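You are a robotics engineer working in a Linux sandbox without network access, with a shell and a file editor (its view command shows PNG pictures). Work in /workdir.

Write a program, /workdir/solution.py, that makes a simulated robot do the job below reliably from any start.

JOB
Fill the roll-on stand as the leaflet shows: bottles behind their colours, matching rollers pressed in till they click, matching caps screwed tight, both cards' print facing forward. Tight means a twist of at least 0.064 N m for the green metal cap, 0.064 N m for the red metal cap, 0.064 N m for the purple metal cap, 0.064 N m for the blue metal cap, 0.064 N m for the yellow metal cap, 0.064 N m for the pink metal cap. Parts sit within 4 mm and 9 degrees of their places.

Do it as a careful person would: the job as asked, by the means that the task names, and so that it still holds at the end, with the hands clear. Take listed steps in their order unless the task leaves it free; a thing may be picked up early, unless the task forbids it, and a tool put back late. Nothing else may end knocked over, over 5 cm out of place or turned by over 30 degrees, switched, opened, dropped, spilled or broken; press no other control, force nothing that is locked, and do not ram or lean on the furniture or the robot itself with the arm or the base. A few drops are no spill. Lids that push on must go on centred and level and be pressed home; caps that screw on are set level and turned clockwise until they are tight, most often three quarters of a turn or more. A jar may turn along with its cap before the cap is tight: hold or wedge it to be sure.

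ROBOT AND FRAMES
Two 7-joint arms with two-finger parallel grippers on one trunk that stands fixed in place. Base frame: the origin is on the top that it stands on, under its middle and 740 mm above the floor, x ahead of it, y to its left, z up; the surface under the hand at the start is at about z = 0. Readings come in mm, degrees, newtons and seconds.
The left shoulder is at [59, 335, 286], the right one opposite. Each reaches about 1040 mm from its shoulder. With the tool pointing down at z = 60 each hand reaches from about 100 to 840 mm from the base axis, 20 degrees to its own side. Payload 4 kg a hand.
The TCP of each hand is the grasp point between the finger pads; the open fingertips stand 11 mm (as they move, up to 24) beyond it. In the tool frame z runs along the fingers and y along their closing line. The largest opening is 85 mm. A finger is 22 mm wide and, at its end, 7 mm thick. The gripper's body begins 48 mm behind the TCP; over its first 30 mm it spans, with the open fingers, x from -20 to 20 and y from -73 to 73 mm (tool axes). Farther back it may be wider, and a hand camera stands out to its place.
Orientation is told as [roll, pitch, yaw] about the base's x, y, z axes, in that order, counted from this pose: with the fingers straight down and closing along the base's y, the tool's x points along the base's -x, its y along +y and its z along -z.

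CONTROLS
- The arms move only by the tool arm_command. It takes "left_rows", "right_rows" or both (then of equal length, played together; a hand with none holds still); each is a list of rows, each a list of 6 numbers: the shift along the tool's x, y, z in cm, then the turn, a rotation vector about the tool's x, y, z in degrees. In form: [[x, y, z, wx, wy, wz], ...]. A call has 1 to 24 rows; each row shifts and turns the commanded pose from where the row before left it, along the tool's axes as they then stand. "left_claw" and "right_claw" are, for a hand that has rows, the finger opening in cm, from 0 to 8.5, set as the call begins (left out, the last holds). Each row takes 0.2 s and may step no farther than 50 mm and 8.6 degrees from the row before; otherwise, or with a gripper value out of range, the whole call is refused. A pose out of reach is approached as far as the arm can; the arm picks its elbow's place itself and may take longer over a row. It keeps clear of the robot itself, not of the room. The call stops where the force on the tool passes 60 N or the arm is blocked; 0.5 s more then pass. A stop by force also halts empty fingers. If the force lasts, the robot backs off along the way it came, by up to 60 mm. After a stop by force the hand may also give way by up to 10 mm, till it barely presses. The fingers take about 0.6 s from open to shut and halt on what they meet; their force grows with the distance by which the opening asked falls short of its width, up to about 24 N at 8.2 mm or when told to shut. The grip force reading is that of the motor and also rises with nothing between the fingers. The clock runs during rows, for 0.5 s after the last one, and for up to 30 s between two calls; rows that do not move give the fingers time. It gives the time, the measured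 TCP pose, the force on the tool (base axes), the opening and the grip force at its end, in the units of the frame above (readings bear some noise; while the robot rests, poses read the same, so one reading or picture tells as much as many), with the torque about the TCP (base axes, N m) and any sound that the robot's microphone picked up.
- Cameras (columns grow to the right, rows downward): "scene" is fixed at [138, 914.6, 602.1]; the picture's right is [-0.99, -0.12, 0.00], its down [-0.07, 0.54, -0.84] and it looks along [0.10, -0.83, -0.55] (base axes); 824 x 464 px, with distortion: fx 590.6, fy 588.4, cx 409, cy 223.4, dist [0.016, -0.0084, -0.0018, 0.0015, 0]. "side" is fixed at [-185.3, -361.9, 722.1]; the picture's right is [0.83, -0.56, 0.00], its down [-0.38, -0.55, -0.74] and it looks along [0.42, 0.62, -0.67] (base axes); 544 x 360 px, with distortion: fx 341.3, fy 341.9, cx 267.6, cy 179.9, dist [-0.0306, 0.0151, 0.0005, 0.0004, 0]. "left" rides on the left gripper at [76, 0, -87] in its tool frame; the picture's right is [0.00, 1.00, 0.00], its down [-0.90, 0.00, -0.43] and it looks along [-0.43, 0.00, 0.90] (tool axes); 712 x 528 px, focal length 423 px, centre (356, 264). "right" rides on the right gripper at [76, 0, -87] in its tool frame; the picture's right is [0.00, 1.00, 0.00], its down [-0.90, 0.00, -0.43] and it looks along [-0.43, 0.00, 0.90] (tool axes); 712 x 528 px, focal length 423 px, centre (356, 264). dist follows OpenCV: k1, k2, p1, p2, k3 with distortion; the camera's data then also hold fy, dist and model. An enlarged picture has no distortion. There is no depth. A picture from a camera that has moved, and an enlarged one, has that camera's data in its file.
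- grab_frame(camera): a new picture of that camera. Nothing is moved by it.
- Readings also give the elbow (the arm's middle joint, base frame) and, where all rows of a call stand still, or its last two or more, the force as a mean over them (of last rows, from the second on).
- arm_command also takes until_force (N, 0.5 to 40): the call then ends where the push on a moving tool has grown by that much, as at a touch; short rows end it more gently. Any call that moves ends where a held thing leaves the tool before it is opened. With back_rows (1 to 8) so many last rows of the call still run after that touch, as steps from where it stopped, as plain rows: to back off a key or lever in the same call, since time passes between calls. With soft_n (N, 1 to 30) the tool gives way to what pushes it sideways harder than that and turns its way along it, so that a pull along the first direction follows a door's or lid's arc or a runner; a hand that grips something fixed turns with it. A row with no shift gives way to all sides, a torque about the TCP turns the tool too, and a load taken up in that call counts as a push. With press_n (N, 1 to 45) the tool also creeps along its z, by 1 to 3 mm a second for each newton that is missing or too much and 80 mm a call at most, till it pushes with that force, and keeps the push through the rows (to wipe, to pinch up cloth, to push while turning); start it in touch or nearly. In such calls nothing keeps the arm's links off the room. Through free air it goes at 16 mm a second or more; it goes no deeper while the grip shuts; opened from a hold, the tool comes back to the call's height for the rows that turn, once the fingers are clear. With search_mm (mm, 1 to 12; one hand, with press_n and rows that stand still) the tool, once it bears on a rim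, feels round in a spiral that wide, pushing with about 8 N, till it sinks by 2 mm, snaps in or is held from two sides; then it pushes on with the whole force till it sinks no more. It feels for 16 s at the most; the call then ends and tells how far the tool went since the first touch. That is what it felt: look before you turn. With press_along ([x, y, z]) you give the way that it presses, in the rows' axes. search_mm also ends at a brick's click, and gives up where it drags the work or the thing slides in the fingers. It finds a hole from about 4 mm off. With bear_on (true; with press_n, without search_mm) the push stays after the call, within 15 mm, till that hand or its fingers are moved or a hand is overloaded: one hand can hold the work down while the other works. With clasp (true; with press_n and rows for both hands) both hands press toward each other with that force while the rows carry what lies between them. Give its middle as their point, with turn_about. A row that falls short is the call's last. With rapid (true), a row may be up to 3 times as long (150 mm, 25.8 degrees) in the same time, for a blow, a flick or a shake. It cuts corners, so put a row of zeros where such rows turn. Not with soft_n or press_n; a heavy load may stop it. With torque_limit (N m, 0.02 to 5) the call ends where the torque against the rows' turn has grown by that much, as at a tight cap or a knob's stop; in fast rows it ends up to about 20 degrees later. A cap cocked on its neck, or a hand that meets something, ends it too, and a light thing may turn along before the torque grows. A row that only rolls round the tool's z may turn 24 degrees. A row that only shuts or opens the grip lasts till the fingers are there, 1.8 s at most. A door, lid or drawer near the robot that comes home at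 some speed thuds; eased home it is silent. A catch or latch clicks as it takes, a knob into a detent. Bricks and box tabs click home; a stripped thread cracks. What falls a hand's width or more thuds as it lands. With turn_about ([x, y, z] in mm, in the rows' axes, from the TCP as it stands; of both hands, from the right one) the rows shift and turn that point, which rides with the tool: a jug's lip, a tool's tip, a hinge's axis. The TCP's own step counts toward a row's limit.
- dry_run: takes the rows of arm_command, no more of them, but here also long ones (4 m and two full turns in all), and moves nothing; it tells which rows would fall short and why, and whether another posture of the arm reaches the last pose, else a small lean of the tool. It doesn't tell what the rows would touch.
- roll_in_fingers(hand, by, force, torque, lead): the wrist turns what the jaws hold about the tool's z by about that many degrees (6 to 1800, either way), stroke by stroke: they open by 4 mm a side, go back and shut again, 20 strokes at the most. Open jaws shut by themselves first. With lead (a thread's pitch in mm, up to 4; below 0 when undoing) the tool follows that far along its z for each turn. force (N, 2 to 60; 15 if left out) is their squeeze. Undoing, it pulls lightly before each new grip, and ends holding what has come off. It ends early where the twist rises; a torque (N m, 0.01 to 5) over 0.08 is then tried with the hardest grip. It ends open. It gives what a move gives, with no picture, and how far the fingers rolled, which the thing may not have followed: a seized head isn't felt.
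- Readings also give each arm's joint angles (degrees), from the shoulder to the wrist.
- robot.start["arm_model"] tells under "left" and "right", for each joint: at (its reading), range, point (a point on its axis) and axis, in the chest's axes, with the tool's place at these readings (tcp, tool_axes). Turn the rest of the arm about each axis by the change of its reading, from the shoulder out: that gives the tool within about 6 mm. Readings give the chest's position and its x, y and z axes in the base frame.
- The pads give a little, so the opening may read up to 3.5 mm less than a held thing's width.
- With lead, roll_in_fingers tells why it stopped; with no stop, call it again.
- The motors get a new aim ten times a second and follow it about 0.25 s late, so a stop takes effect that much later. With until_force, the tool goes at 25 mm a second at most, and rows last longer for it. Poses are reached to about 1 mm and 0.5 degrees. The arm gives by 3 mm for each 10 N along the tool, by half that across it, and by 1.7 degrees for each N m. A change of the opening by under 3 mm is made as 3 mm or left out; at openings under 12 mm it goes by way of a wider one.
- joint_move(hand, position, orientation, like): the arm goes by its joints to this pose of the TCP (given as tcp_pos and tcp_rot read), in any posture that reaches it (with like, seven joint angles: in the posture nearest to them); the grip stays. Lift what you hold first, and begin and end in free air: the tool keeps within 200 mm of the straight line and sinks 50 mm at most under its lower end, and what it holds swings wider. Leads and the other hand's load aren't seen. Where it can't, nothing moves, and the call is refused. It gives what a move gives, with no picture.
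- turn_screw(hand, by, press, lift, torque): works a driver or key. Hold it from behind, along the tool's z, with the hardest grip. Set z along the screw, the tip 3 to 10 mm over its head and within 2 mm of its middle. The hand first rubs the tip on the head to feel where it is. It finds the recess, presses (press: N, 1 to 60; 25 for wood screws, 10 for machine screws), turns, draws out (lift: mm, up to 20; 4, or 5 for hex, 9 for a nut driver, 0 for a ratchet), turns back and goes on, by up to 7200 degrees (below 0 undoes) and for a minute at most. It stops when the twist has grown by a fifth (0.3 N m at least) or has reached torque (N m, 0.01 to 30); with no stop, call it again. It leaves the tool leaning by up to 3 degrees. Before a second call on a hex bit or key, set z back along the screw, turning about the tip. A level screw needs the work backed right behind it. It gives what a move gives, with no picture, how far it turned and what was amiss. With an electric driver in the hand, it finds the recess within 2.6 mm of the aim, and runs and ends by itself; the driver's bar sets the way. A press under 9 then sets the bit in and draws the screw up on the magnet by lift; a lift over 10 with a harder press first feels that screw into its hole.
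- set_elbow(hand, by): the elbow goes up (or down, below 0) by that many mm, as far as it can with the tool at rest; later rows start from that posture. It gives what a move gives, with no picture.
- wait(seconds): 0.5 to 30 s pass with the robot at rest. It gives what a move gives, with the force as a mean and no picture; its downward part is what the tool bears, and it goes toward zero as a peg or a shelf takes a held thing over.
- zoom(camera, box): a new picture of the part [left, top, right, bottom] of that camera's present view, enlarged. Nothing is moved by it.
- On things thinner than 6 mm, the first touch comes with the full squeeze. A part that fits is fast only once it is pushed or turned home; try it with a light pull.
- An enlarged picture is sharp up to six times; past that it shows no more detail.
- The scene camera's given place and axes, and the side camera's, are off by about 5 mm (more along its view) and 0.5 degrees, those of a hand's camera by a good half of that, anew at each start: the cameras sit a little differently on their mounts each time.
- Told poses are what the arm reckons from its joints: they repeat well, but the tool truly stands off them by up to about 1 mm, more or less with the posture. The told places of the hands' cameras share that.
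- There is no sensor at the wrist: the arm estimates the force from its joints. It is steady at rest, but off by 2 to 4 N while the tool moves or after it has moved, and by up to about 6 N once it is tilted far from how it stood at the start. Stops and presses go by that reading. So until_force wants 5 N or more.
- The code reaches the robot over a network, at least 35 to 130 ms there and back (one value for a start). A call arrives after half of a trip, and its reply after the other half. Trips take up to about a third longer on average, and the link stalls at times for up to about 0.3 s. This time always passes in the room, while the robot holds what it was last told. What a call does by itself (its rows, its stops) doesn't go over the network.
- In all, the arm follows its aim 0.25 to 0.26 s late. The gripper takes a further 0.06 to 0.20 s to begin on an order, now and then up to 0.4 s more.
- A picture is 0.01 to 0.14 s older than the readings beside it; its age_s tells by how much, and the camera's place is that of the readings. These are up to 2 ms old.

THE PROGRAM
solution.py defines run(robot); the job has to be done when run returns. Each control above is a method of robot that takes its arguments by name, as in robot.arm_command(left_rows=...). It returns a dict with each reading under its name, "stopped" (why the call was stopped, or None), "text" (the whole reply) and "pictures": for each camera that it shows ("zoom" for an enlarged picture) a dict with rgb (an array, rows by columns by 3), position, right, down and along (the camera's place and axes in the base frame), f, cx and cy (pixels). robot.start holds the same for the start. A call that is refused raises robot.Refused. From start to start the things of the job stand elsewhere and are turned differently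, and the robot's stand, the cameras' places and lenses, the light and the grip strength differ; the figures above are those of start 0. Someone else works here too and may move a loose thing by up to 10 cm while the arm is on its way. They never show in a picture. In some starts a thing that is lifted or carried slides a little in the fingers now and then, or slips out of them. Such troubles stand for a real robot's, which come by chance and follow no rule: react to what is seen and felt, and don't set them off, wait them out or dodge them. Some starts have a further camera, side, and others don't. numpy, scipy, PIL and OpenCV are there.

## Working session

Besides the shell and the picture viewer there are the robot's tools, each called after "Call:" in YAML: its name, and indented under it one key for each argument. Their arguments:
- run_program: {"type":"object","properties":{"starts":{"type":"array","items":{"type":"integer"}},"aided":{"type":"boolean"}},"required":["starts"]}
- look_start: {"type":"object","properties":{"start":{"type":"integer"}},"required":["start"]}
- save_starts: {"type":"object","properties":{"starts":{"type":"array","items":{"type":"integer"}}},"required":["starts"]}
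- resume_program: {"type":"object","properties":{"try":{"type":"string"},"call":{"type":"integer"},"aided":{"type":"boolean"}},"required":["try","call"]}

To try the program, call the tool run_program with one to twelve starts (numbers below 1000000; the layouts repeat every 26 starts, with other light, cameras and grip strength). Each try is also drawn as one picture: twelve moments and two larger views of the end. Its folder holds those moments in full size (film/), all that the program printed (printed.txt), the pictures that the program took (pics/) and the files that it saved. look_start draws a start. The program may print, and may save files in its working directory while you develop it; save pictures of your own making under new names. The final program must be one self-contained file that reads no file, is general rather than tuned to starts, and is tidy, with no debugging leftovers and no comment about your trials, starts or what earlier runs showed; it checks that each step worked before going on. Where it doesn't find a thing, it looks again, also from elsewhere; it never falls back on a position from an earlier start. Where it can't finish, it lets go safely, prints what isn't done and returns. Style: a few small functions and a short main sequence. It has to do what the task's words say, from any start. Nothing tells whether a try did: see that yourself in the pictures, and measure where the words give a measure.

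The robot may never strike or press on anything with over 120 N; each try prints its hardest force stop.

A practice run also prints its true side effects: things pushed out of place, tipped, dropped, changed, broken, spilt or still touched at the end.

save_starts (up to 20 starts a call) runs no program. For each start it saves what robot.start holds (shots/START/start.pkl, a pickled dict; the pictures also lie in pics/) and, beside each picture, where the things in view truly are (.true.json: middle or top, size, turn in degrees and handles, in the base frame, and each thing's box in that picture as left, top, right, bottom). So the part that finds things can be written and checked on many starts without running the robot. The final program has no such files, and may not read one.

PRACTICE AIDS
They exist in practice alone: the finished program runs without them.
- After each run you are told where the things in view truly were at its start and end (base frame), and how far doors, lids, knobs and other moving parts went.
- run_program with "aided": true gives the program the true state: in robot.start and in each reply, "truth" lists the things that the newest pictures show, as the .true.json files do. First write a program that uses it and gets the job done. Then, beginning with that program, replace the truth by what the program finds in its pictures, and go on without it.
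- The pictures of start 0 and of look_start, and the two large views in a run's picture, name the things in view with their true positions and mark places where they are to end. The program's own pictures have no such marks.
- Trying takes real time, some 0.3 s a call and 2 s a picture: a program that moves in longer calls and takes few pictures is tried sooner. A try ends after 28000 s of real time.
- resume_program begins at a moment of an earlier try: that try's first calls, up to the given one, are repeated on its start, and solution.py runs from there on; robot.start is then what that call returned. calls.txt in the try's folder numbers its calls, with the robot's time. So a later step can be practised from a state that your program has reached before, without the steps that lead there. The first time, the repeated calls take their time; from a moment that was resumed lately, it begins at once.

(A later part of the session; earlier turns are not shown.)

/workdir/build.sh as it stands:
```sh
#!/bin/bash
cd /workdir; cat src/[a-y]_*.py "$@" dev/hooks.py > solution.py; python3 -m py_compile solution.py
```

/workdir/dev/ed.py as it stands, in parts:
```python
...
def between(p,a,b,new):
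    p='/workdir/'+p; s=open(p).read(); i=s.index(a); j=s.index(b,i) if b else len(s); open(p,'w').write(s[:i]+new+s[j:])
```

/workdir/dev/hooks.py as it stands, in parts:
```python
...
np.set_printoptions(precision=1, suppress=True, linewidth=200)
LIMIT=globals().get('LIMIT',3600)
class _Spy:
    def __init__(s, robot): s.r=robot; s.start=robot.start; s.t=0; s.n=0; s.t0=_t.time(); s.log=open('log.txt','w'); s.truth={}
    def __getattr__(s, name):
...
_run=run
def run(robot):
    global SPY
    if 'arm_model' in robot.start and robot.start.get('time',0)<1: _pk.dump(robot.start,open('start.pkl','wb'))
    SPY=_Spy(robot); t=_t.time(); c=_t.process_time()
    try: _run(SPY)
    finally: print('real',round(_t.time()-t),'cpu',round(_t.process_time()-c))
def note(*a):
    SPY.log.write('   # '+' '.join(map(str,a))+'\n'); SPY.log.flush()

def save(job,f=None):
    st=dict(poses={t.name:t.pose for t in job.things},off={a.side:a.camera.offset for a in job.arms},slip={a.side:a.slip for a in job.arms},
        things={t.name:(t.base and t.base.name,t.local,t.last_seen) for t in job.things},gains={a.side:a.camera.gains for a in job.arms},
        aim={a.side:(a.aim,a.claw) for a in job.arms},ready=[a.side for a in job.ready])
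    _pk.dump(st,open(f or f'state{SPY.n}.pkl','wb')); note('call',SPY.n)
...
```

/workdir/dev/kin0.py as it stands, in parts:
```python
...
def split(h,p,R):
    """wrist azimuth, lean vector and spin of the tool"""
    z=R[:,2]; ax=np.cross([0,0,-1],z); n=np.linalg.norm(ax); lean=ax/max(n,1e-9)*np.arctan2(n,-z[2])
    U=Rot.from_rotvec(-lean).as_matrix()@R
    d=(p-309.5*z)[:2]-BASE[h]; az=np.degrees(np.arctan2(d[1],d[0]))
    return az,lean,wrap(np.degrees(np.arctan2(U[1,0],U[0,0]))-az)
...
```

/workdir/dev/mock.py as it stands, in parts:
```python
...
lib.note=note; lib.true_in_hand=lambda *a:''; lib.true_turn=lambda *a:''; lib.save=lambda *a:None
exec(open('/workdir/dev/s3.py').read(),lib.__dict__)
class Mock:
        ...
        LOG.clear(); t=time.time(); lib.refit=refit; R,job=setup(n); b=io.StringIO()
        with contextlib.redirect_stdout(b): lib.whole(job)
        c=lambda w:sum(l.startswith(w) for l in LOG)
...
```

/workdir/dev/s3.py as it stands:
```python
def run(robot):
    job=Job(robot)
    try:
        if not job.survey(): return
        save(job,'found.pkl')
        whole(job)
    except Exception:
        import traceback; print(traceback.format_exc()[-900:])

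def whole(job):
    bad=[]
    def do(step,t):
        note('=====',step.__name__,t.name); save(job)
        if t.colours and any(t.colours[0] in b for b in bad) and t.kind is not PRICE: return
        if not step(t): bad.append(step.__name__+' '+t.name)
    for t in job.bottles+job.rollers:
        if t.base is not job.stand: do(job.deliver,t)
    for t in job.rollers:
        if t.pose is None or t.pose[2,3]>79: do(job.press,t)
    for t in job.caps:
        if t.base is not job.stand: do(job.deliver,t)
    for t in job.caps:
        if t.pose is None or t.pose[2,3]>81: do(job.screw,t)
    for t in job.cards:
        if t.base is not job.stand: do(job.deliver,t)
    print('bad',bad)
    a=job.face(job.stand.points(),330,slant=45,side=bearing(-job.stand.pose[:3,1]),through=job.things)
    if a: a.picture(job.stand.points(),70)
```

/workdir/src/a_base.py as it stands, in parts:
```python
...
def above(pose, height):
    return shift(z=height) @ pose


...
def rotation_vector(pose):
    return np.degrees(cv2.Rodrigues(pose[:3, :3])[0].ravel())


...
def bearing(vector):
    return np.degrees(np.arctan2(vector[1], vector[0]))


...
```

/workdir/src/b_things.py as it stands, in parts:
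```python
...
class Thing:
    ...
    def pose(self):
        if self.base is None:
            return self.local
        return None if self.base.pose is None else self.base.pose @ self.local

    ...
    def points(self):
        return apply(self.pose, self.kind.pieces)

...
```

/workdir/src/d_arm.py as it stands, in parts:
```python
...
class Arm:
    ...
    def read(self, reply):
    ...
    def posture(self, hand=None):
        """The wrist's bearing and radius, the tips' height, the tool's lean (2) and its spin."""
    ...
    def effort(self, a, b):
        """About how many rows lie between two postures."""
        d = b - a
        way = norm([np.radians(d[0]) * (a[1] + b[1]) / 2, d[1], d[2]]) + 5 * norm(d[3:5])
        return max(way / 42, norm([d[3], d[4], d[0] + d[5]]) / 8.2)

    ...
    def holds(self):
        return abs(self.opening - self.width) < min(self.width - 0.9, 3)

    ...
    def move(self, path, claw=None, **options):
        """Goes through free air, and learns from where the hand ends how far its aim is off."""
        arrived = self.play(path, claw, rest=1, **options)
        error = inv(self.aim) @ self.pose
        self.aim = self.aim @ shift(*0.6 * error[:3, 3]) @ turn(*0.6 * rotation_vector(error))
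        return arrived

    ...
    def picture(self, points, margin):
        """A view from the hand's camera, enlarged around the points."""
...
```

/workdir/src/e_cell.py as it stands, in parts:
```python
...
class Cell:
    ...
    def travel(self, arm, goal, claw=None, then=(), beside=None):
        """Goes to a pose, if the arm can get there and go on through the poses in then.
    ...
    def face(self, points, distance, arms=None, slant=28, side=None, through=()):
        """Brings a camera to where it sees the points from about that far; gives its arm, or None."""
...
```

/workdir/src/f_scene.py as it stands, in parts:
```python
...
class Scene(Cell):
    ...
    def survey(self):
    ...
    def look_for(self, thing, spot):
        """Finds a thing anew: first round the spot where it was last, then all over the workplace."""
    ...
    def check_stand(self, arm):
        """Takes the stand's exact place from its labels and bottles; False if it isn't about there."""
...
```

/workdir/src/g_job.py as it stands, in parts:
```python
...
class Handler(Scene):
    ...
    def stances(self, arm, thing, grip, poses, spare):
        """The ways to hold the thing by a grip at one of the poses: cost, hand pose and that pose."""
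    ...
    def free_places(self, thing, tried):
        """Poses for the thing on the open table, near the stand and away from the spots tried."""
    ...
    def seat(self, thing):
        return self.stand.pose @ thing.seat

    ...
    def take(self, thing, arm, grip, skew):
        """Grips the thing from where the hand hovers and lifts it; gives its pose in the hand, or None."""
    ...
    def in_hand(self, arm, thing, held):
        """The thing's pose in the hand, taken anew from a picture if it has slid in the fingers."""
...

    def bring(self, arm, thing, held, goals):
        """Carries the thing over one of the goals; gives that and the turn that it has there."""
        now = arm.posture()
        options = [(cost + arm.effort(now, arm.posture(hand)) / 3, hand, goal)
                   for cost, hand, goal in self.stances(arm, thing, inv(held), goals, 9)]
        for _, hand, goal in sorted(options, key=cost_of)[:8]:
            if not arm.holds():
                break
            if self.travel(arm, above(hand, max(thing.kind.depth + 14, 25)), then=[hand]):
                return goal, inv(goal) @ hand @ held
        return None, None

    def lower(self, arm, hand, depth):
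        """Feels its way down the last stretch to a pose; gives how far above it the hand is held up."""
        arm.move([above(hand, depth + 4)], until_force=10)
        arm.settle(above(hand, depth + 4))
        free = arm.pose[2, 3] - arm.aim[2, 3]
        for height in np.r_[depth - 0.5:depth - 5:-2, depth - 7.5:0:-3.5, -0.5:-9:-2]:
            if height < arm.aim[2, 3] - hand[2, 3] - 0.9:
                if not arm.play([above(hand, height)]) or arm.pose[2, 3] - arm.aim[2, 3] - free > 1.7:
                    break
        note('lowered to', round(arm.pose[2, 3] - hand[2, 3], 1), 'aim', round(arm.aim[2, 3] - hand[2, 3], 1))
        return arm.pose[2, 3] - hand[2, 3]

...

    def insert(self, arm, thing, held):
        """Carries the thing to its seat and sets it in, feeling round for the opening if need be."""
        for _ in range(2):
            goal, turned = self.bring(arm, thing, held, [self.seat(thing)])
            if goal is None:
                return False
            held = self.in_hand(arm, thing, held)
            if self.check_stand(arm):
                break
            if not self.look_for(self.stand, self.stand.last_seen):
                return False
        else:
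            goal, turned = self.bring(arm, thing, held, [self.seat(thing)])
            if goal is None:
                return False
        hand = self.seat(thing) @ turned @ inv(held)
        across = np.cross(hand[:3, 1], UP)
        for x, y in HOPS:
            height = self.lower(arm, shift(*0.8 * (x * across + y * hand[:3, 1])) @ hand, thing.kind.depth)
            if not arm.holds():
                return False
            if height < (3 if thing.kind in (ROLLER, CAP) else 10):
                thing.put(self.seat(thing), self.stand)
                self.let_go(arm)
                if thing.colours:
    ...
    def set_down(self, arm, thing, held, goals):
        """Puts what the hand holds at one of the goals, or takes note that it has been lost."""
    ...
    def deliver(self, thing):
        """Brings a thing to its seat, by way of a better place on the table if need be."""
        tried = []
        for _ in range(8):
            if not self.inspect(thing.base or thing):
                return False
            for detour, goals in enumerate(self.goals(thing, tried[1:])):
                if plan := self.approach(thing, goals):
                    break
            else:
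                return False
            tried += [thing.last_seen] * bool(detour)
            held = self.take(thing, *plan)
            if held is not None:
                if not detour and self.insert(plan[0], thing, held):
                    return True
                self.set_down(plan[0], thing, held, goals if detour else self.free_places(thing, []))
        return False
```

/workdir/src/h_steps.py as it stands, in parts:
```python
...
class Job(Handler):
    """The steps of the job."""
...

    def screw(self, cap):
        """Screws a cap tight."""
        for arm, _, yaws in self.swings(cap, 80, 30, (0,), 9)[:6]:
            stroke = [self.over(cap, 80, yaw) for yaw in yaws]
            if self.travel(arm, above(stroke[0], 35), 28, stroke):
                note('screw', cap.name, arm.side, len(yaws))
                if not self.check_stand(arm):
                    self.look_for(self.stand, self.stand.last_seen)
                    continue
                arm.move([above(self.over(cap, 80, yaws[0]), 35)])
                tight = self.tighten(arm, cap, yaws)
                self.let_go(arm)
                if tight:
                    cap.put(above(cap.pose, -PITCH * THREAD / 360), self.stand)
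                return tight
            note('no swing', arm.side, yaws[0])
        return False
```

```bash
cd /workdir; grep -h '# seated' runs/027_start*/log.txt | cut -c12-70 | tr -s ' ' | tr '\n' ';' | cut -c1-1500; echo; grep -h '# in hand' runs/027_start*/log.txt | cut -c13-120 | tr -s ' ' | tr '\n' ';' | cut -c1-2500
python3 - <<'EOF'
import sys; sys.path.insert(0,'dev'); from ed import *
between('src/g_job.py','    def bring(','    def lower(','''    def bring(self, arm, thing, held, goals):
        """Carries the thing high over one of the goals; gives that and the turn that it has there."""
        now = arm.posture()
        options = [(cost + arm.effort(now, arm.posture(hand)) / 3, hand, goal)
                   for cost, hand, goal in self.stances(arm, thing, inv(held), goals, 9)]
        for (_, hand, goal), high in product(sorted(options, key=cost_of)[:8], (True, False)):
            height = 100 if high and thing.kind.depth > 20 else thing.kind.depth + 18
            if arm.holds() and self.travel(arm, above(hand, height), then=[hand]):
                return goal, inv(goal) @ hand @ held
        return None, None

''')
between('src/g_job.py','    def insert(','        across = ','''    def line_up(self, arm, thing, held):
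        """Brings the thing just over its seat, wherever the stand now is; gives the hand's pose for the seat."""
        for _ in range(4):
            goal, turned = self.bring(arm, thing, held, [self.seat(thing)])
            if goal is None:
                break
            if self.check_stand(arm):
                arm.move([above(self.seat(thing) @ turned @ inv(held), thing.kind.depth + 14)], until_force=10)
                before, held = held, self.in_hand(arm, thing, held)
                if arm.holds() and self.check_stand(arm) and norm(rotation_vector(before @ inv(held))) < 12:
                    return self.seat(thing) @ turned @ inv(held), held
            elif not self.look_for(self.stand, self.stand.last_seen):
                break
        return None, held

    def insert(self, arm, thing, hand):
        """Sets the thing into its seat, feeling round for the opening if need be."""
''')
sub('src/g_job.py',("""                if not detour and self.insert(plan[0], thing, held):
                    return True
                self.set_down(plan[0], thing, held, goals if detour else self.free_places(thing, []))""",
"""                hand, held = (None, held) if detour else self.line_up(plan[0], thing, held)
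                if hand is not None and self.insert(plan[0], thing, hand):
                    return True
                self.set_down(plan[0], thing, held, goals if detour else [home])"""),
("            held = self.take(thing, *plan)\n","            home, held = thing.pose, self.take(thing, *plan)\n"))
between('src/h_steps.py','    def screw(',None,open('/workdir/src/h_steps.py').read().split('    def screw(')[1].join(['    def screw(','']).rstrip()+'''

    def fill(self):
        """Goes through the steps in the leaflet's order; gives what isn't done."""
        undone, held_up = [], set()
        for step, things, done in ((self.deliver, self.bottles, "set in"), (self.deliver, self.rollers, "set on"),
                                   (self.press, self.rollers, "pressed in"), (self.deliver, self.caps, "set on"),
                                   (self.screw, self.caps, "screwed tight"), (self.deliver, self.cards, "set in")):
            blocked = [thing for thing in things if thing in self.parts and thing.colours in held_up]
            left = [thing for thing in things if thing not in blocked]
            for _ in range(2):
                left = [thing for thing in left if not logged(self, step, thing)]
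            held_up |= {thing.colours for thing in left}
            undone += [f"the {thing.name} isn't {done}" for thing in blocked + left]
        return undone


''')
open('/workdir/src/i_main.py','w').write('''def run(robot):
    job = Job(robot)
    undone = job.fill() if job.survey() else ["everything, as the stand or the leaflet wasn't found"]
    job.face(job.stand.points(), 400, slant=35, side=bearing(-job.stand.pose[:3, 1]), through=job.things).picture(job.stand.points(), 90)
    for what in undone:
        print("Not done:", what)
''')
sub('dev/hooks.py',("s.truth={}","s.truth={}; s.Refused=robot.Refused"),("    try: _run(SPY)\n","    try: _run(SPY)\n    except Exception:\n        import traceback; print(traceback.format_exc()[-700:])\n"))
open('/workdir/dev/hooks.py','a').write('''def logged(job,step,t):
    if not globals().get('SAVED'): save(job,'found.pkl'); globals()['SAVED']=1
    note('=====',step.__name__,t.name); save(job); ok=step(t)
    if not ok: note('FAILED',step.__name__,t.name); print('failed',step.__name__,t.name,round(SPY.t))
    return ok
''')
sub('dev/mock.py',("exec(open('/workdir/dev/s3.py').read(),lib.__dict__)","def logged(job,step,t):\n    note('=====',step.__name__,t.name); return step(t)\nlib.logged=logged"),("lib.whole(job)","print('bad',job.fill())"))
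EOF
cat dev/lib.py | head -12; ./build.sh; cd dev; OMP_NUM_THREADS=1 timeout 300 python3 mock.py 0
```

```text
 green bottle [-0.2 0.5 -0.4] 0.67 0.5; red bottle [ 0.3 0.6 -0.5] 0.71 0.25; purple bottle [ 0.5 0.9 -0.4] 0.92 0.21; blue bottle [-0.2 0.4 0.5] 0.71 0.58; yellow bottle [-0.8 -0.1 1.2] 1.0 0.33; pink bottle [-0.3 0. 0.7] 0.96 0.75; green roller [ 0.7 0.6 -0.4] 0.42 0.17; red roller [ 0.4 -0.2 0.3] 0.83 0.54; purple roller [ 0.2 -0. 0.4] 0.75 0.67; yellow roller [ 0.2 -1.2 0.2] 0.96 0.5; pink roller [ 1.1 -1.3 0.1] 0.75 0.33; green cap [-0.2 0. 0.6] 0.58 0.5; red cap [ 0.4 0.1 -0.5] 0.88 0.58; purple cap [-0.5 -0.4 0.9] 0.58 0.33; yellow cap [-0.3 -0.1 0.1] 0.54 0.5; pink cap [0. 0.1 0.7] 0.62 0.5; green bottle [0.1 0.1 0.4] 1.0 0.92; red bottle [ 0.2 0.6 -0.1] 0.71 0.5; purple bottle [-0.2 0.4 -0.4] 0.71 0.54; blue bottle [-0.3 0.1 0.7] 1.0 0.88; yellow bottle [-0.1 0.5 0. ] 0.67 0.62; pink bottle [0.1 0.4 0.2] 0.67 0.58; green roller [ 0.3 -0.6 0.2] 0.96 0.83; red roller [ 0.7 -1.2 0.3] 0.79 0.71; purple roller [-0.5 0.1 0.2] 0.46 0.42; blue roller [ 0. -0.8 0.1] 0.71 0.38; green cap [-0.4 0. 0.2] 0.54 0.46; red cap [ 0.3 -0.4 1.4] 0.54 0.5; purple cap [0.2 0.3 0.9] 1.0 0.92; purple cap [ 0.1 -0.1 0.9] 0.62 0.54; price card [0.1 0.2 0.3] 0.54 0.5;
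import json,glob,sys,os
def note(*a): pass
sys.path.insert(0,'/workdir/dev')
for _f in sorted(glob.glob('/workdir/src/[a-y]_*.py')): exec(compile(open(_f).read(),_f,'exec'))
from truth import truth
np.set_printoptions(precision=1, suppress=True, linewidth=200)
def pic(f):
    j=json.load(open(f[:-4]+'.json')); p=dict(j)
    for k in('position','right','down','along'): p[k]=np.array(j[k],float)
    p['rgb']=cv2.imread(f)[:,:,::-1].copy(); return p
def view(f,cam=None):
    p=pic(f); v=View(cam or Camera('x',p),p); v.rgb=p['rgb']; v.name=f; return v
0 bad [] t 675 worst 19 plans 22 noway 2 dry 0 limit 0 raises 15 cpu 41
```

```bash
cd /workdir; sed -i "s/globals().get('LIMIT',3600)/globals().get('LIMIT',3300)/" dev/hooks.py; ./build.sh
```

```text
(no output)
```

Call:
run_program:
  starts: [8,11,12,13,14,15,17,18,19,20,21,22]
  aided: true

```text
start 8: the program ran to its end; ended at 1839 s after 1197 calls; force stops 0; side effects: none; picture: runs/030_start8/film.png
truly, at the start (base frame, mm): roll-on stand middle [269.0, 192.0, 16.0], turned -47.0 degrees; green roll-on bottle middle [378.0, 141.0, 34.0], turned -142.0 degrees; red roll-on bottle middle [440.0, 317.0, 34.0], turned 126.0 degrees; purple roll-on bottle middle [351.0, 327.0, 34.0], turned -114.0 degrees; blue roll-on bottle middle [308.0, 417.0, 34.0], turned -152.0 degrees; yellow roll-on bottle middle [216.0, 295.0, 34.0], turned -126.0 degrees; pink roll-on bottle middle [367.0, 264.0, 34.0], turned -79.0 degrees; header card middle [492.0, 191.0, 80.0], turned -132.0 degrees; price card middle [466.0, 214.0, 32.0], turned -132.0 degrees; green roller insert middle [124.0, 179.0, 6.0], turned 0.0 degrees; red roller insert middle [41.0, 105.0, 6.0], turned 160.0 degrees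; purple roller insert middle [147.0, -147.0, 6.0], turned 143.0 degrees; blue roller insert middle [200.0, -181.0, 6.0], turned 73.0 degrees; yellow roller insert middle [275.0, 41.0, 6.0], turned -101.0 degrees; pink roller insert middle [-51.0, 84.0, 6.0], turned 108.0 degrees; green metal cap middle [70.0, 71.0, 15.0], turned -125.0 degrees
truly, at the end (base frame, mm): roll-on stand middle [266.0, 190.0, 16.0], turned -61.0 degrees; green roll-on bottle middle [265.0, 244.0, 42.0], turned -154.0 degrees; red roll-on bottle middle [289.0, 202.0, 42.0], turned 115.0 degrees; purple roll-on bottle middle [313.0, 160.0, 42.0], turned -152.0 degrees; blue roll-on bottle middle [224.0, 221.0, 42.0], turned -155.0 degrees; yellow roll-on bottle middle [247.0, 179.0, 42.0], turned -155.0 degrees; pink roll-on bottle middle [270.0, 137.0, 42.0], turned -65.0 degrees; header card middle [314.0, 216.0, 83.0], turned -61.0 degrees; price card middle [214.0, 160.0, 35.0], turned -61.0 degrees; green roller insert middle [265.0, 244.0, 78.0], turned 85.0 degrees; purple roller insert middle [313.0, 160.0, 78.0], turned -178.0 degrees; blue roller insert middle [224.0, 221.0, 78.0], turned 172.0 degrees; yellow roller insert middle [247.0, 179.0, 78.0], turned -172.0 degrees; pink roller insert middle [270.0, 137.0, 78.0], turned 84.0 degrees; green metal cap middle [265.0, 244.0, 80.0], turned -137.0 degrees; red metal cap middle [289.0, 202.0, 80.0], turned -167.0 degrees
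real 2760 cpu 87

start 11: the program ran to its end; ended at 2034 s after 1642 calls; force stops 0; side effects: rollon header is still touched; picture: runs/030_start11/film.png
truly, at the start (base frame, mm): roll-on stand middle [264.0, 241.0, 16.0], turned -138.0 degrees; green roll-on bottle middle [417.0, 271.0, 34.0], turned 41.0 degrees; red roll-on bottle middle [508.0, 362.0, 34.0], turned -132.0 degrees; purple roll-on bottle middle [309.0, 430.0, 34.0], turned 130.0 degrees; blue roll-on bottle middle [453.0, 432.0, 34.0], turned -116.0 degrees; yellow roll-on bottle middle [339.0, 363.0, 34.0], turned -132.0 degrees; pink roll-on bottle middle [436.0, 348.0, 34.0], turned -125.0 degrees; header card middle [530.0, 240.0, 80.0], turned -145.0 degrees; price card middle [511.0, 268.0, 32.0], turned -145.0 degrees; green roller insert middle [146.0, 317.0, 6.0], turned 100.0 degrees; red roller insert middle [431.0, 168.0, 6.0], turned -143.0 degrees; purple roller insert middle [333.0, 150.0, 6.0], turned 109.0 degrees; blue roller insert middle [362.0, 116.0, 6.0], turned 79.0 degrees; yellow roller insert middle [276.0, 82.0, 6.0], turned 31.0 degrees; pink roller insert middle [416.0, 105.0, 6.0], turned 49.0 degrees; green metal cap middle [-9.0, 93.0, 15.0], turned -164.0 degrees
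truly, at the end (base frame, mm): roll-on stand middle [252.0, 231.0, 16.0], turned 160.0 degrees; green roll-on bottle middle [288.0, 191.0, 42.0], turned -24.0 degrees; red roll-on bottle middle [243.0, 207.0, 42.0], turned 155.0 degrees; purple roll-on bottle middle [198.0, 224.0, 42.0], turned 65.0 degrees; blue roll-on bottle middle [305.0, 236.0, 42.0], turned 160.0 degrees; yellow roll-on bottle middle [259.0, 252.0, 42.0], turned 155.0 degrees; pink roll-on bottle middle [214.0, 269.0, 42.0], turned -115.0 degrees; header card middle [480.0, 580.0, 286.0], turned -132.0 degrees; price card middle [511.0, 268.0, 32.0], turned -145.0 degrees; red roller insert middle [243.0, 207.0, 78.0], turned 156.0 degrees; purple roller insert middle [198.0, 224.0, 78.0], turned 168.0 degrees; blue roller insert middle [305.0, 236.0, 80.0], turned 42.0 degrees; yellow roller insert middle [259.0, 252.0, 78.0], turned 37.0 degrees; pink roller insert middle [214.0, 269.0, 78.0], turned 79.0 degrees; green metal cap middle [288.0, 191.0, 80.0], turned -128.0 degrees; red metal cap middle [243.0, 207.0, 80.0], turned 156.0 degrees
failed deliver blue roller 822
failed deliver blue roller 1111
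WATCHDOG
real 3301 cpu 175

start 12: the program ran to its end; ended at 1827 s after 1170 calls; force stops 0; side effects: none; picture: runs/030_start12/film.png
truly, at the start (base frame, mm): roll-on stand middle [293.0, 142.0, 16.0], turned -90.0 degrees; green roll-on bottle middle [336.0, 267.0, 34.0], turned -75.0 degrees; red roll-on bottle middle [264.0, 418.0, 34.0], turned -79.0 degrees; purple roll-on bottle middle [110.0, 246.0, 34.0], turned -54.0 degrees; blue roll-on bottle middle [198.0, 398.0, 34.0], turned -85.0 degrees; yellow roll-on bottle middle [216.0, 309.0, 34.0], turned -92.0 degrees; pink roll-on bottle middle [194.0, 216.0, 34.0], turned 24.0 degrees; header card middle [355.0, 377.0, 80.0], turned -93.0 degrees; price card middle [321.0, 379.0, 32.0], turned -93.0 degrees; green roller insert middle [348.0, -173.0, 6.0], turned -103.0 degrees; red roller insert middle [326.0, 31.0, 6.0], turned 30.0 degrees; purple roller insert middle [123.0, -167.0, 6.0], turned 82.0 degrees; blue roller insert middle [249.0, 260.0, 6.0], turned -17.0 degrees; yellow roller insert middle [199.0, 59.0, 6.0], turned -19.0 degrees; pink roller insert middle [151.0, 55.0, 6.0], turned -123.0 degrees; green metal cap middle [112.0, -58.0, 15.0], turned -63.0 degrees
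truly, at the end (base frame, mm): roll-on stand middle [300.0, 143.0, 16.0], turned -102.0 degrees; green roll-on bottle middle [335.0, 185.0, 42.0], turned -106.0 degrees; red roll-on bottle middle [325.0, 138.0, 42.0], turned -106.0 degrees; purple roll-on bottle middle [315.0, 91.0, 42.0], turned 74.0 degrees; blue roll-on bottle middle [288.0, 194.0, 42.0], turned 164.0 degrees; yellow roll-on bottle middle [278.0, 147.0, 42.0], turned -106.0 degrees; pink roll-on bottle middle [268.0, 100.0, 42.0], turned -16.0 degrees; header card middle [356.0, 132.0, 83.0], turned -102.0 degrees; price card middle [241.0, 156.0, 35.0], turned -102.0 degrees; green roller insert middle [335.0, 185.0, 78.0], turned 117.0 degrees; red roller insert middle [325.0, 138.0, 78.0], turned 154.0 degrees; purple roller insert middle [315.0, 91.0, 78.0], turned -180.0 degrees; blue roller insert middle [288.0, 194.0, 78.0], turned 72.0 degrees; yellow roller insert middle [278.0, 147.0, 78.0], turned 123.0 degrees; pink roller insert middle [268.0, 100.0, 78.0], turned 132.0 degrees; green metal cap middle [335.0, 185.0, 80.0], turned -57.0 degrees
real 2763 cpu 86

start 13: the program ran to its end; ended at 1904 s after 1250 calls; force stops 0; side effects: none; picture: runs/030_start13/film.png
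truly, at the start (base frame, mm): roll-on stand middle [255.0, 247.0, 16.0], turned -113.0 degrees; green roll-on bottle middle [404.0, 292.0, 34.0], turned -118.0 degrees; red roll-on bottle middle [492.0, 361.0, 34.0], turned -152.0 degrees; purple roll-on bottle middle [325.0, 427.0, 34.0], turned -87.0 degrees; blue roll-on bottle middle [371.0, 401.0, 34.0], turned -148.0 degrees; yellow roll-on bottle middle [325.0, 371.0, 34.0], turned -135.0 degrees; pink roll-on bottle middle [420.0, 332.0, 34.0], turned -37.0 degrees; header card middle [537.0, 251.0, 80.0], turned -109.0 degrees; price card middle [505.0, 262.0, 32.0], turned -109.0 degrees; green roller insert middle [23.0, 150.0, 6.0], turned -133.0 degrees; red roller insert middle [381.0, 159.0, 6.0], turned -3.0 degrees; purple roller insert middle [-37.0, 200.0, 6.0], turned 173.0 degrees; blue roller insert middle [119.0, -47.0, 6.0], turned -10.0 degrees; yellow roller insert middle [300.0, 85.0, 6.0], turned -153.0 degrees; pink roller insert middle [323.0, 37.0, 6.0], turned -67.0 degrees; green metal cap middle [36.0, 193.0, 15.0], turned -159.0 degrees
truly, at the end (base frame, mm): roll-on stand middle [229.0, 238.0, 16.0], turned 155.0 degrees; green roll-on bottle middle [262.0, 194.0, 42.0], turned 152.0 degrees; red roll-on bottle middle [218.0, 214.0, 42.0], turned 61.0 degrees; purple roll-on bottle middle [174.0, 234.0, 42.0], turned -118.0 degrees; blue roll-on bottle middle [281.0, 238.0, 42.0], turned 61.0 degrees; yellow roll-on bottle middle [238.0, 258.0, 42.0], turned 151.0 degrees; pink roll-on bottle middle [194.0, 278.0, 42.0], turned -119.0 degrees; header card middle [206.0, 186.0, 83.0], turned 155.0 degrees; price card middle [254.0, 292.0, 35.0], turned 155.0 degrees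; green roller insert middle [262.0, 194.0, 78.0], turned 109.0 degrees; red roller insert middle [218.0, 214.0, 78.0], turned 152.0 degrees; blue roller insert middle [281.0, 238.0, 78.0], turned 0.0 degrees; yellow roller insert middle [238.0, 258.0, 78.0], turned 24.0 degrees; pink roller insert middle [194.0, 278.0, 78.0], turned 75.0 degrees; green metal cap middle [262.0, 194.0, 80.0], turned 47.0 degrees; red metal cap middle [218.0, 214.0, 80.0], turned -117.0 degrees
real 2962 cpu 96

start 14: the program ran to its end; ended at 2081 s after 1655 calls; force stops 0; side effects: none; picture: runs/030_start14/film.png
truly, at the start (base frame, mm): roll-on stand middle [242.0, 116.0, 16.0], turned -80.0 degrees; green roll-on bottle middle [139.0, 284.0, 34.0], turned -112.0 degrees; red roll-on bottle middle [291.0, 434.0, 34.0], turned 85.0 degrees; purple roll-on bottle middle [276.0, 269.0, 34.0], turned -69.0 degrees; blue roll-on bottle middle [233.0, 416.0, 34.0], turned -91.0 degrees; yellow roll-on bottle middle [182.0, 243.0, 34.0], turned 146.0 degrees; pink roll-on bottle middle [159.0, 376.0, 34.0], turned -83.0 degrees; header card middle [385.0, 306.0, 80.0], turned -94.0 degrees; price card middle [351.0, 309.0, 32.0], turned -94.0 degrees; green roller insert middle [407.0, -62.0, 6.0], turned 139.0 degrees; red roller insert middle [128.0, -85.0, 6.0], turned -24.0 degrees; purple roller insert middle [103.0, -44.0, 6.0], turned 152.0 degrees; blue roller insert middle [167.0, -234.0, 6.0], turned -132.0 degrees; yellow roller insert middle [132.0, 136.0, 6.0], turned 150.0 degrees; pink roller insert middle [357.0, 67.0, 6.0], turned 174.0 degrees; green metal cap middle [306.0, -160.0, 15.0], turned -107.0 degrees
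truly, at the end (base frame, mm): roll-on stand middle [248.0, 119.0, 16.0], turned -84.0 degrees; green roll-on bottle middle [269.0, 170.0, 42.0], turned -88.0 degrees; red roll-on bottle middle [274.0, 122.0, 42.0], turned 1.0 degrees; purple roll-on bottle middle [279.0, 74.0, 42.0], turned -88.0 degrees; blue roll-on bottle middle [222.0, 164.0, 42.0], turned -84.0 degrees; yellow roll-on bottle middle [226.0, 117.0, 42.0], turned -179.0 degrees; pink roll-on bottle middle [231.0, 69.0, 42.0], turned -179.0 degrees; header card middle [305.0, 125.0, 83.0], turned -84.0 degrees; price card middle [351.0, 309.0, 32.0], turned -94.0 degrees; green roller insert middle [269.0, 170.0, 78.0], turned 100.0 degrees; red roller insert middle [274.0, 122.0, 78.0], turned -146.0 degrees; purple roller insert middle [279.0, 74.0, 78.0], turned 148.0 degrees; blue roller insert middle [212.0, 141.0, 38.0], turned 171.0 degrees; yellow roller insert middle [226.0, 117.0, 78.0], turned 113.0 degrees; pink roller insert middle [231.0, 69.0, 78.0], turned -119.0 degrees; green metal cap middle [269.0, 170.0, 80.0], turned -146.0 degrees
failed deliver blue roller 832
failed deliver blue roller 1228
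WATCHDOG
real 3302 cpu 127

start 15: the program ran to its end; ended at 1912 s after 1396 calls; force stops 0; side effects: none; picture: runs/030_start15/film.png
truly, at the start (base frame, mm): roll-on stand middle [256.0, 233.0, 16.0], turned -160.0 degrees; green roll-on bottle middle [409.0, 189.0, 34.0], turned -156.0 degrees; red roll-on bottle middle [494.0, 402.0, 34.0], turned -122.0 degrees; purple roll-on bottle middle [280.0, 468.0, 34.0], turned -115.0 degrees; blue roll-on bottle middle [433.0, 458.0, 34.0], turned 117.0 degrees; yellow roll-on bottle middle [321.0, 392.0, 34.0], turned -142.0 degrees; pink roll-on bottle middle [425.0, 354.0, 34.0], turned -110.0 degrees; header card middle [562.0, 242.0, 80.0], turned -143.0 degrees; price card middle [541.0, 270.0, 32.0], turned -143.0 degrees; green roller insert middle [287.0, -66.0, 6.0], turned 36.0 degrees; red roller insert middle [296.0, 86.0, 6.0], turned -36.0 degrees; purple roller insert middle [129.0, -121.0, 6.0], turned 50.0 degrees; blue roller insert middle [140.0, 23.0, 6.0], turned -32.0 degrees; yellow roller insert middle [461.0, 172.0, 6.0], turned -113.0 degrees; pink roller insert middle [292.0, 39.0, 6.0], turned 25.0 degrees; green metal cap middle [-23.0, 123.0, 15.0], turned -131.0 degrees
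truly, at the end (base frame, mm): roll-on stand middle [260.0, 229.0, 16.0], turned -162.0 degrees; green roll-on bottle middle [314.0, 220.0, 42.0], turned -166.0 degrees; red roll-on bottle middle [268.0, 205.0, 42.0], turned -76.0 degrees; purple roll-on bottle middle [222.0, 189.0, 42.0], turned -76.0 degrees; blue roll-on bottle middle [298.0, 265.0, 42.0], turned 104.0 degrees; yellow roll-on bottle middle [253.0, 250.0, 42.0], turned -166.0 degrees; pink roll-on bottle middle [207.0, 235.0, 42.0], turned -76.0 degrees; header card middle [277.0, 176.0, 83.0], turned -162.0 degrees; price card middle [542.0, 270.0, 45.0], turned -144.0 degrees; green roller insert middle [314.0, 220.0, 78.0], turned -135.0 degrees; red roller insert middle [268.0, 205.0, 78.0], turned -169.0 degrees; purple roller insert middle [222.0, 189.0, 78.0], turned 148.0 degrees; blue roller insert middle [298.0, 265.0, 78.0], turned 68.0 degrees; yellow roller insert middle [253.0, 250.0, 78.0], turned -122.0 degrees; pink roller insert middle [207.0, 235.0, 78.0], turned -120.0 degrees; green metal cap middle [314.0, 220.0, 80.0], turned -140.0 degrees
failed deliver price card 1790
failed deliver price card 1902
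Not done: the price card isn't set in
real 3027 cpu 145

start 17: the program ran to its end; ended at 1709 s after 1354 calls; force stops 0; side effects: none; picture: runs/030_start17/film.png
truly, at the start (base frame, mm): roll-on stand middle [249.0, -342.0, 16.0], turned -87.0 degrees; green roll-on bottle middle [291.0, -224.0, 34.0], turned -96.0 degrees; red roll-on bottle middle [239.0, -211.0, 34.0], turned -77.0 degrees; purple roll-on bottle middle [101.0, -178.0, 34.0], turned -71.0 degrees; blue roll-on bottle middle [94.0, -105.0, 34.0], turned 84.0 degrees; yellow roll-on bottle middle [143.0, -291.0, 34.0], turned -87.0 degrees; pink roll-on bottle middle [180.0, -224.0, 34.0], turned -93.0 degrees; header card middle [409.0, -261.0, 80.0], turned -90.0 degrees; price card middle [375.0, -261.0, 32.0], turned -90.0 degrees; green roller insert middle [358.0, -379.0, 6.0], turned -163.0 degrees; red roller insert middle [122.0, -613.0, 6.0], turned 40.0 degrees; purple roller insert middle [417.0, -435.0, 6.0], turned 84.0 degrees; blue roller insert middle [426.0, -521.0, 6.0], turned 136.0 degrees; yellow roller insert middle [260.0, -680.0, 6.0], turned 148.0 degrees; pink roller insert middle [404.0, -604.0, 6.0], turned -36.0 degrees; green metal cap middle [169.0, -645.0, 9.0], turned 121.0 degrees
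truly, at the end (base frame, mm): roll-on stand middle [251.0, -344.0, 16.0], turned -89.0 degrees; green roll-on bottle middle [275.0, -296.0, 42.0], turned -88.0 degrees; red roll-on bottle middle [276.0, -344.0, 42.0], turned 2.0 degrees; purple roll-on bottle middle [278.0, -392.0, 42.0], turned -3.0 degrees; blue roll-on bottle middle [227.0, -297.0, 42.0], turned -3.0 degrees; yellow roll-on bottle middle [229.0, -345.0, 42.0], turned -93.0 degrees; pink roll-on bottle middle [230.0, -393.0, 42.0], turned -88.0 degrees; header card middle [307.0, -344.0, 83.0], turned -88.0 degrees; price card middle [191.0, -346.0, 35.0], turned -89.0 degrees; green roller insert middle [638.0, -698.0, 6.0], turned -84.0 degrees; red roller insert middle [276.0, -344.0, 78.0], turned 162.0 degrees; purple roller insert middle [278.0, -392.0, 78.0], turned -175.0 degrees; blue roller insert middle [227.0, -297.0, 78.0], turned 180.0 degrees; yellow roller insert middle [229.0, -345.0, 78.0], turned 167.0 degrees; pink roller insert middle [230.0, -393.0, 78.0], turned -166.0 degrees; green metal cap middle [169.0, -645.0, 9.0], turned 121.0 degrees
failed deliver yellow bottle 313
failed deliver green roller 630
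failed deliver green roller 1038
failed screw red cap 1248
failed screw pink cap 1626
failed screw red cap 1626
failed screw pink cap 1626
Not done: the green roller isn't set on
Not done: the green roller isn't pressed in
Not done: the green cap isn't set on
Not done: the green cap isn't screwed tight
Not done: the red cap isn't screwed tight
Not done: the pink cap isn't screwed tight
real 2604 cpu 139

start 18: the program ran to its end; ended at 2015 s after 1400 calls; force stops 0; side effects: none; picture: runs/030_start18/film.png
truly, at the start (base frame, mm): roll-on stand middle [316.0, 95.0, 16.0], turned -90.0 degrees; green roll-on bottle middle [187.0, 203.0, 34.0], turned 113.0 degrees; red roll-on bottle middle [359.0, 257.0, 34.0], turned -85.0 degrees; purple roll-on bottle middle [321.0, 345.0, 34.0], turned -73.0 degrees; blue roll-on bottle middle [193.0, 356.0, 34.0], turned -65.0 degrees; yellow roll-on bottle middle [297.0, 207.0, 34.0], turned -72.0 degrees; pink roll-on bottle middle [256.0, 335.0, 34.0], turned -122.0 degrees; header card middle [438.0, 306.0, 80.0], turned -91.0 degrees; price card middle [404.0, 306.0, 32.0], turned -91.0 degrees; green roller insert middle [432.0, 176.0, 6.0], turned 75.0 degrees; red roller insert middle [444.0, -120.0, 6.0], turned -80.0 degrees; purple roller insert middle [271.0, -238.0, 6.0], turned 168.0 degrees; blue roller insert middle [100.0, -77.0, 6.0], turned 61.0 degrees; yellow roller insert middle [470.0, -10.0, 6.0], turned 46.0 degrees; pink roller insert middle [417.0, 35.0, 6.0], turned -31.0 degrees; green metal cap middle [127.0, -135.0, 15.0], turned -87.0 degrees
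truly, at the end (base frame, mm): roll-on stand middle [319.0, 94.0, 16.0], turned -97.0 degrees; green roll-on bottle middle [351.0, 139.0, 42.0], turned 79.0 degrees; red roll-on bottle middle [345.0, 91.0, 42.0], turned -101.0 degrees; purple roll-on bottle middle [340.0, 43.0, 42.0], turned -101.0 degrees; blue roll-on bottle middle [303.0, 144.0, 42.0], turned -101.0 degrees; yellow roll-on bottle middle [297.0, 97.0, 42.0], turned -101.0 degrees; pink roll-on bottle middle [292.0, 49.0, 42.0], turned -101.0 degrees; header card middle [374.0, 88.0, 83.0], turned -97.0 degrees; price card middle [260.0, 101.0, 35.0], turned -96.0 degrees; green roller insert middle [351.0, 139.0, 78.0], turned -130.0 degrees; red roller insert middle [345.0, 91.0, 78.0], turned 127.0 degrees; purple roller insert middle [340.0, 43.0, 78.0], turned 163.0 degrees; blue roller insert middle [303.0, 144.0, 78.0], turned 123.0 degrees; yellow roller insert middle [297.0, 97.0, 78.0], turned 122.0 degrees; pink roller insert middle [292.0, 49.0, 78.0], turned 136.0 degrees; green metal cap middle [351.0, 139.0, 80.0], turned -82.0 degrees
failed screw green cap 1162
real 3163 cpu 132

start 19: the program ran to its end; ended at 1830 s after 1193 calls; force stops 0; side effects: none; picture: runs/030_start19/film.png
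truly, at the start (base frame, mm): roll-on stand middle [280.0, 141.0, 16.0], turned -152.0 degrees; green roll-on bottle middle [402.0, 86.0, 34.0], turned -164.0 degrees; red roll-on bottle middle [492.0, 233.0, 34.0], turned -61.0 degrees; purple roll-on bottle middle [221.0, 302.0, 34.0], turned -130.0 degrees; blue roll-on bottle middle [381.0, 350.0, 34.0], turned -131.0 degrees; yellow roll-on bottle middle [410.0, 219.0, 34.0], turned -122.0 degrees; pink roll-on bottle middle [328.0, 282.0, 34.0], turned -102.0 degrees; header card middle [531.0, 140.0, 80.0], turned -129.0 degrees; price card middle [505.0, 161.0, 32.0], turned -129.0 degrees; green roller insert middle [441.0, 43.0, 6.0], turned -127.0 degrees; red roller insert middle [329.0, -1.0, 6.0], turned 26.0 degrees; purple roller insert middle [121.0, -207.0, 6.0], turned 105.0 degrees; blue roller insert middle [402.0, 1.0, 6.0], turned 109.0 degrees; yellow roller insert middle [367.0, 20.0, 6.0], turned 37.0 degrees; pink roller insert middle [27.0, 159.0, 6.0], turned -119.0 degrees; green metal cap middle [64.0, -60.0, 15.0], turned -102.0 degrees
truly, at the end (base frame, mm): roll-on stand middle [290.0, 215.0, 16.0], turned 157.0 degrees; green roll-on bottle middle [326.0, 173.0, 42.0], turned 157.0 degrees; red roll-on bottle middle [280.0, 191.0, 42.0], turned -114.0 degrees; purple roll-on bottle middle [236.0, 210.0, 42.0], turned -115.0 degrees; blue roll-on bottle middle [343.0, 217.0, 42.0], turned 67.0 degrees; yellow roll-on bottle middle [299.0, 235.0, 42.0], turned 157.0 degrees; pink roll-on bottle middle [255.0, 254.0, 42.0], turned -117.0 degrees; header card middle [269.0, 162.0, 83.0], turned 157.0 degrees; price card middle [314.0, 270.0, 35.0], turned 157.0 degrees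; green roller insert middle [326.0, 173.0, 78.0], turned 144.0 degrees; red roller insert middle [280.0, 191.0, 78.0], turned 153.0 degrees; purple roller insert middle [236.0, 210.0, 78.0], turned 111.0 degrees; blue roller insert middle [343.0, 217.0, 78.0], turned 58.0 degrees; yellow roller insert middle [367.0, -50.0, 6.0], turned -79.0 degrees; pink roller insert middle [255.0, 254.0, 78.0], turned -163.0 degrees; green metal cap middle [326.0, 173.0, 80.0], turned -88.0 degrees
failed deliver yellow roller 643
failed deliver yellow roller 775
Not done: the yellow roller isn't set on
Not done: the yellow roller isn't pressed in
Not done: the yellow cap isn't set on
Not done: the yellow cap isn't screwed tight
real 2840 cpu 134

start 20: the program ran to its end; ended at 2080 s after 1581 calls; force stops 0; side effects: none; picture: runs/030_start20/film.png
truly, at the start (base frame, mm): roll-on stand middle [253.0, 239.0, 16.0], turned -60.0 degrees; green roll-on bottle middle [335.0, 330.0, 34.0], turned -135.0 degrees; red roll-on bottle middle [496.0, 416.0, 34.0], turned -123.0 degrees; purple roll-on bottle middle [465.0, 373.0, 34.0], turned -109.0 degrees; blue roll-on bottle middle [303.0, 480.0, 34.0], turned -112.0 degrees; yellow roll-on bottle middle [320.0, 401.0, 34.0], turned -53.0 degrees; pink roll-on bottle middle [400.0, 258.0, 34.0], turned -107.0 degrees; header card middle [536.0, 277.0, 80.0], turned -162.0 degrees; price card middle [525.0, 309.0, 32.0], turned -162.0 degrees; green roller insert middle [340.0, 23.0, 6.0], turned -93.0 degrees; red roller insert middle [108.0, 191.0, 6.0], turned 50.0 degrees; purple roller insert middle [284.0, 91.0, 6.0], turned -172.0 degrees; blue roller insert middle [-4.0, 175.0, 6.0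], turned 117.0 degrees; yellow roller insert middle [254.0, -64.0, 6.0], turned -116.0 degrees; pink roller insert middle [354.0, 72.0, 6.0], turned 108.0 degrees; green metal cap middle [90.0, -23.0, 9.0], turned -45.0 degrees
truly, at the end (base frame, mm): roll-on stand middle [254.0, 242.0, 16.0], turned -63.0 degrees; green roll-on bottle middle [255.0, 297.0, 42.0], turned -157.0 degrees; red roll-on bottle middle [277.0, 254.0, 42.0], turned 113.0 degrees; purple roll-on bottle middle [299.0, 211.0, 42.0], turned -157.0 degrees; blue roll-on bottle middle [212.0, 274.0, 42.0], turned -66.0 degrees; yellow roll-on bottle middle [234.0, 233.0, 42.0], turned -63.0 degrees; pink roll-on bottle middle [257.0, 189.0, 42.0], turned -63.0 degrees; header card middle [536.0, 277.0, 80.0], turned -162.0 degrees; price card middle [525.0, 309.0, 32.0], turned -162.0 degrees; green roller insert middle [255.0, 297.0, 78.0], turned -156.0 degrees; red roller insert middle [277.0, 254.0, 78.0], turned 109.0 degrees; purple roller insert middle [299.0, 211.0, 78.0], turned 86.0 degrees; yellow roller insert middle [234.0, 233.0, 78.0], turned 167.0 degrees; pink roller insert middle [257.0, 189.0, 78.0], turned -166.0 degrees; green metal cap middle [255.0, 297.0, 80.0], turned 57.0 degrees; red metal cap middle [277.0, 254.0, 80.0], turned -106.0 degrees
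failed deliver blue roller 1173
WATCHDOG
real 3313 cpu 144

start 21: the program ran to its end; ended at 1600 s after 1221 calls; force stops 0; side effects: none; picture: runs/030_start21/film.png
truly, at the start (base frame, mm): roll-on stand middle [211.0, -487.0, 16.0], turned -97.0 degrees; green roll-on bottle middle [323.0, -412.0, 34.0], turned -53.0 degrees; red roll-on bottle middle [85.0, -223.0, 34.0], turned -111.0 degrees; purple roll-on bottle middle [46.0, -426.0, 34.0], turned -68.0 degrees; blue roll-on bottle middle [9.0, -262.0, 34.0], turned -55.0 degrees; yellow roll-on bottle middle [172.0, -370.0, 34.0], turned -96.0 degrees; pink roll-on bottle middle [194.0, -287.0, 34.0], turned -59.0 degrees; header card middle [327.0, -267.0, 80.0], turned -99.0 degrees; price card middle [294.0, -262.0, 32.0], turned -99.0 degrees; green roller insert middle [371.0, -454.0, 6.0], turned -97.0 degrees; red roller insert middle [108.0, -524.0, 6.0], turned -157.0 degrees; purple roller insert middle [332.0, -536.0, 6.0], turned -72.0 degrees; blue roller insert middle [75.0, -708.0, 6.0], turned -65.0 degrees; yellow roller insert middle [276.0, -810.0, 6.0], turned 112.0 degrees; pink roller insert middle [370.0, -735.0, 6.0], turned -130.0 degrees; green metal cap middle [209.0, -815.0, 9.0], turned 179.0 degrees
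truly, at the end (base frame, mm): roll-on stand middle [212.0, -488.0, 16.0], turned -99.0 degrees; green roll-on bottle middle [245.0, -444.0, 42.0], turned -103.0 degrees; red roll-on bottle middle [238.0, -492.0, 42.0], turned 167.0 degrees; purple roll-on bottle middle [231.0, -539.0, 42.0], turned -103.0 degrees; blue roll-on bottle middle [198.0, -438.0, 42.0], turned 171.0 degrees; yellow roll-on bottle middle [191.0, -484.0, 42.0], turned -99.0 degrees; pink roll-on bottle middle [221.0, -339.0, 34.0], turned -90.0 degrees; header card middle [267.0, -496.0, 83.0], turned -99.0 degrees; price card middle [153.0, -480.0, 35.0], turned -99.0 degrees; green roller insert middle [245.0, -444.0, 78.0], turned 122.0 degrees; red roller insert middle [238.0, -492.0, 78.0], turned -110.0 degrees; purple roller insert middle [231.0, -539.0, 78.0], turned -180.0 degrees; blue roller insert middle [198.0, -438.0, 78.0], turned 153.0 degrees; yellow roller insert middle [191.0, -484.0, 78.0], turned 139.0 degrees; pink roller insert middle [370.0, -735.0, 6.0], turned -130.0 degrees; green metal cap middle [245.0, -444.0, 80.0], turned -31.0 degrees
failed deliver pink bottle 592
failed deliver pink bottle 661
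failed screw blue cap 1519
failed screw yellow cap 1519
failed screw blue cap 1519
failed screw yellow cap 1519
Not done: the pink bottle isn't set in
Not done: the pink roller isn't set on
Not done: the pink roller isn't pressed in
Not done: the pink cap isn't set on
Not done: the pink cap isn't screwed tight
Not done: the blue cap isn't screwed tight
Not done: the yellow cap isn't screwed tight
real 2498 cpu 153

start 22: the program ran to its end; ended at 1814 s after 1165 calls; force stops 0; side effects: none; picture: runs/030_start22/film.png
truly, at the start (base frame, mm): roll-on stand middle [201.0, 133.0, 16.0], turned 6.0 degrees; green roll-on bottle middle [332.0, 216.0, 34.0], turned -103.0 degrees; red roll-on bottle middle [270.0, 438.0, 34.0], turned -64.0 degrees; purple roll-on bottle middle [315.0, 278.0, 34.0], turned -72.0 degrees; blue roll-on bottle middle [185.0, 352.0, 34.0], turned -98.0 degrees; yellow roll-on bottle middle [200.0, 242.0, 34.0], turned -120.0 degrees; pink roll-on bottle middle [246.0, 366.0, 34.0], turned -122.0 degrees; header card middle [369.0, 389.0, 80.0], turned -105.0 degrees; price card middle [337.0, 398.0, 32.0], turned -105.0 degrees; green roller insert middle [149.0, -30.0, 6.0], turned -25.0 degrees; red roller insert middle [392.0, 213.0, 6.0], turned 160.0 degrees; purple roller insert middle [109.0, -89.0, 6.0], turned 47.0 degrees; blue roller insert middle [404.0, -140.0, 6.0], turned -19.0 degrees; yellow roller insert middle [343.0, 99.0, 6.0], turned -125.0 degrees; pink roller insert middle [381.0, -203.0, 6.0], turned 61.0 degrees; green metal cap middle [104.0, -26.0, 15.0], turned -80.0 degrees
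truly, at the end (base frame, mm): roll-on stand middle [194.0, 156.0, 16.0], turned -30.0 degrees; green roll-on bottle middle [165.0, 202.0, 42.0], turned -123.0 degrees; red roll-on bottle middle [207.0, 178.0, 42.0], turned 146.0 degrees; purple roll-on bottle middle [248.0, 155.0, 42.0], turned -124.0 degrees; blue roll-on bottle middle [141.0, 161.0, 42.0], turned -34.0 degrees; yellow roll-on bottle middle [183.0, 137.0, 42.0], turned -124.0 degrees; pink roll-on bottle middle [224.0, 113.0, 42.0], turned 145.0 degrees; header card middle [222.0, 204.0, 83.0], turned -30.0 degrees; price card middle [165.0, 104.0, 35.0], turned -30.0 degrees; green roller insert middle [165.0, 202.0, 78.0], turned -136.0 degrees; red roller insert middle [207.0, 178.0, 78.0], turned -41.0 degrees; purple roller insert middle [248.0, 155.0, 78.0], turned 133.0 degrees; blue roller insert middle [141.0, 161.0, 78.0], turned -172.0 degrees; yellow roller insert middle [183.0, 137.0, 78.0], turned 160.0 degrees; pink roller insert middle [224.0, 113.0, 78.0], turned -171.0 degrees; green metal cap middle [165.0, 202.0, 80.0], turned -150.0 degrees
real 2765 cpu 89
```

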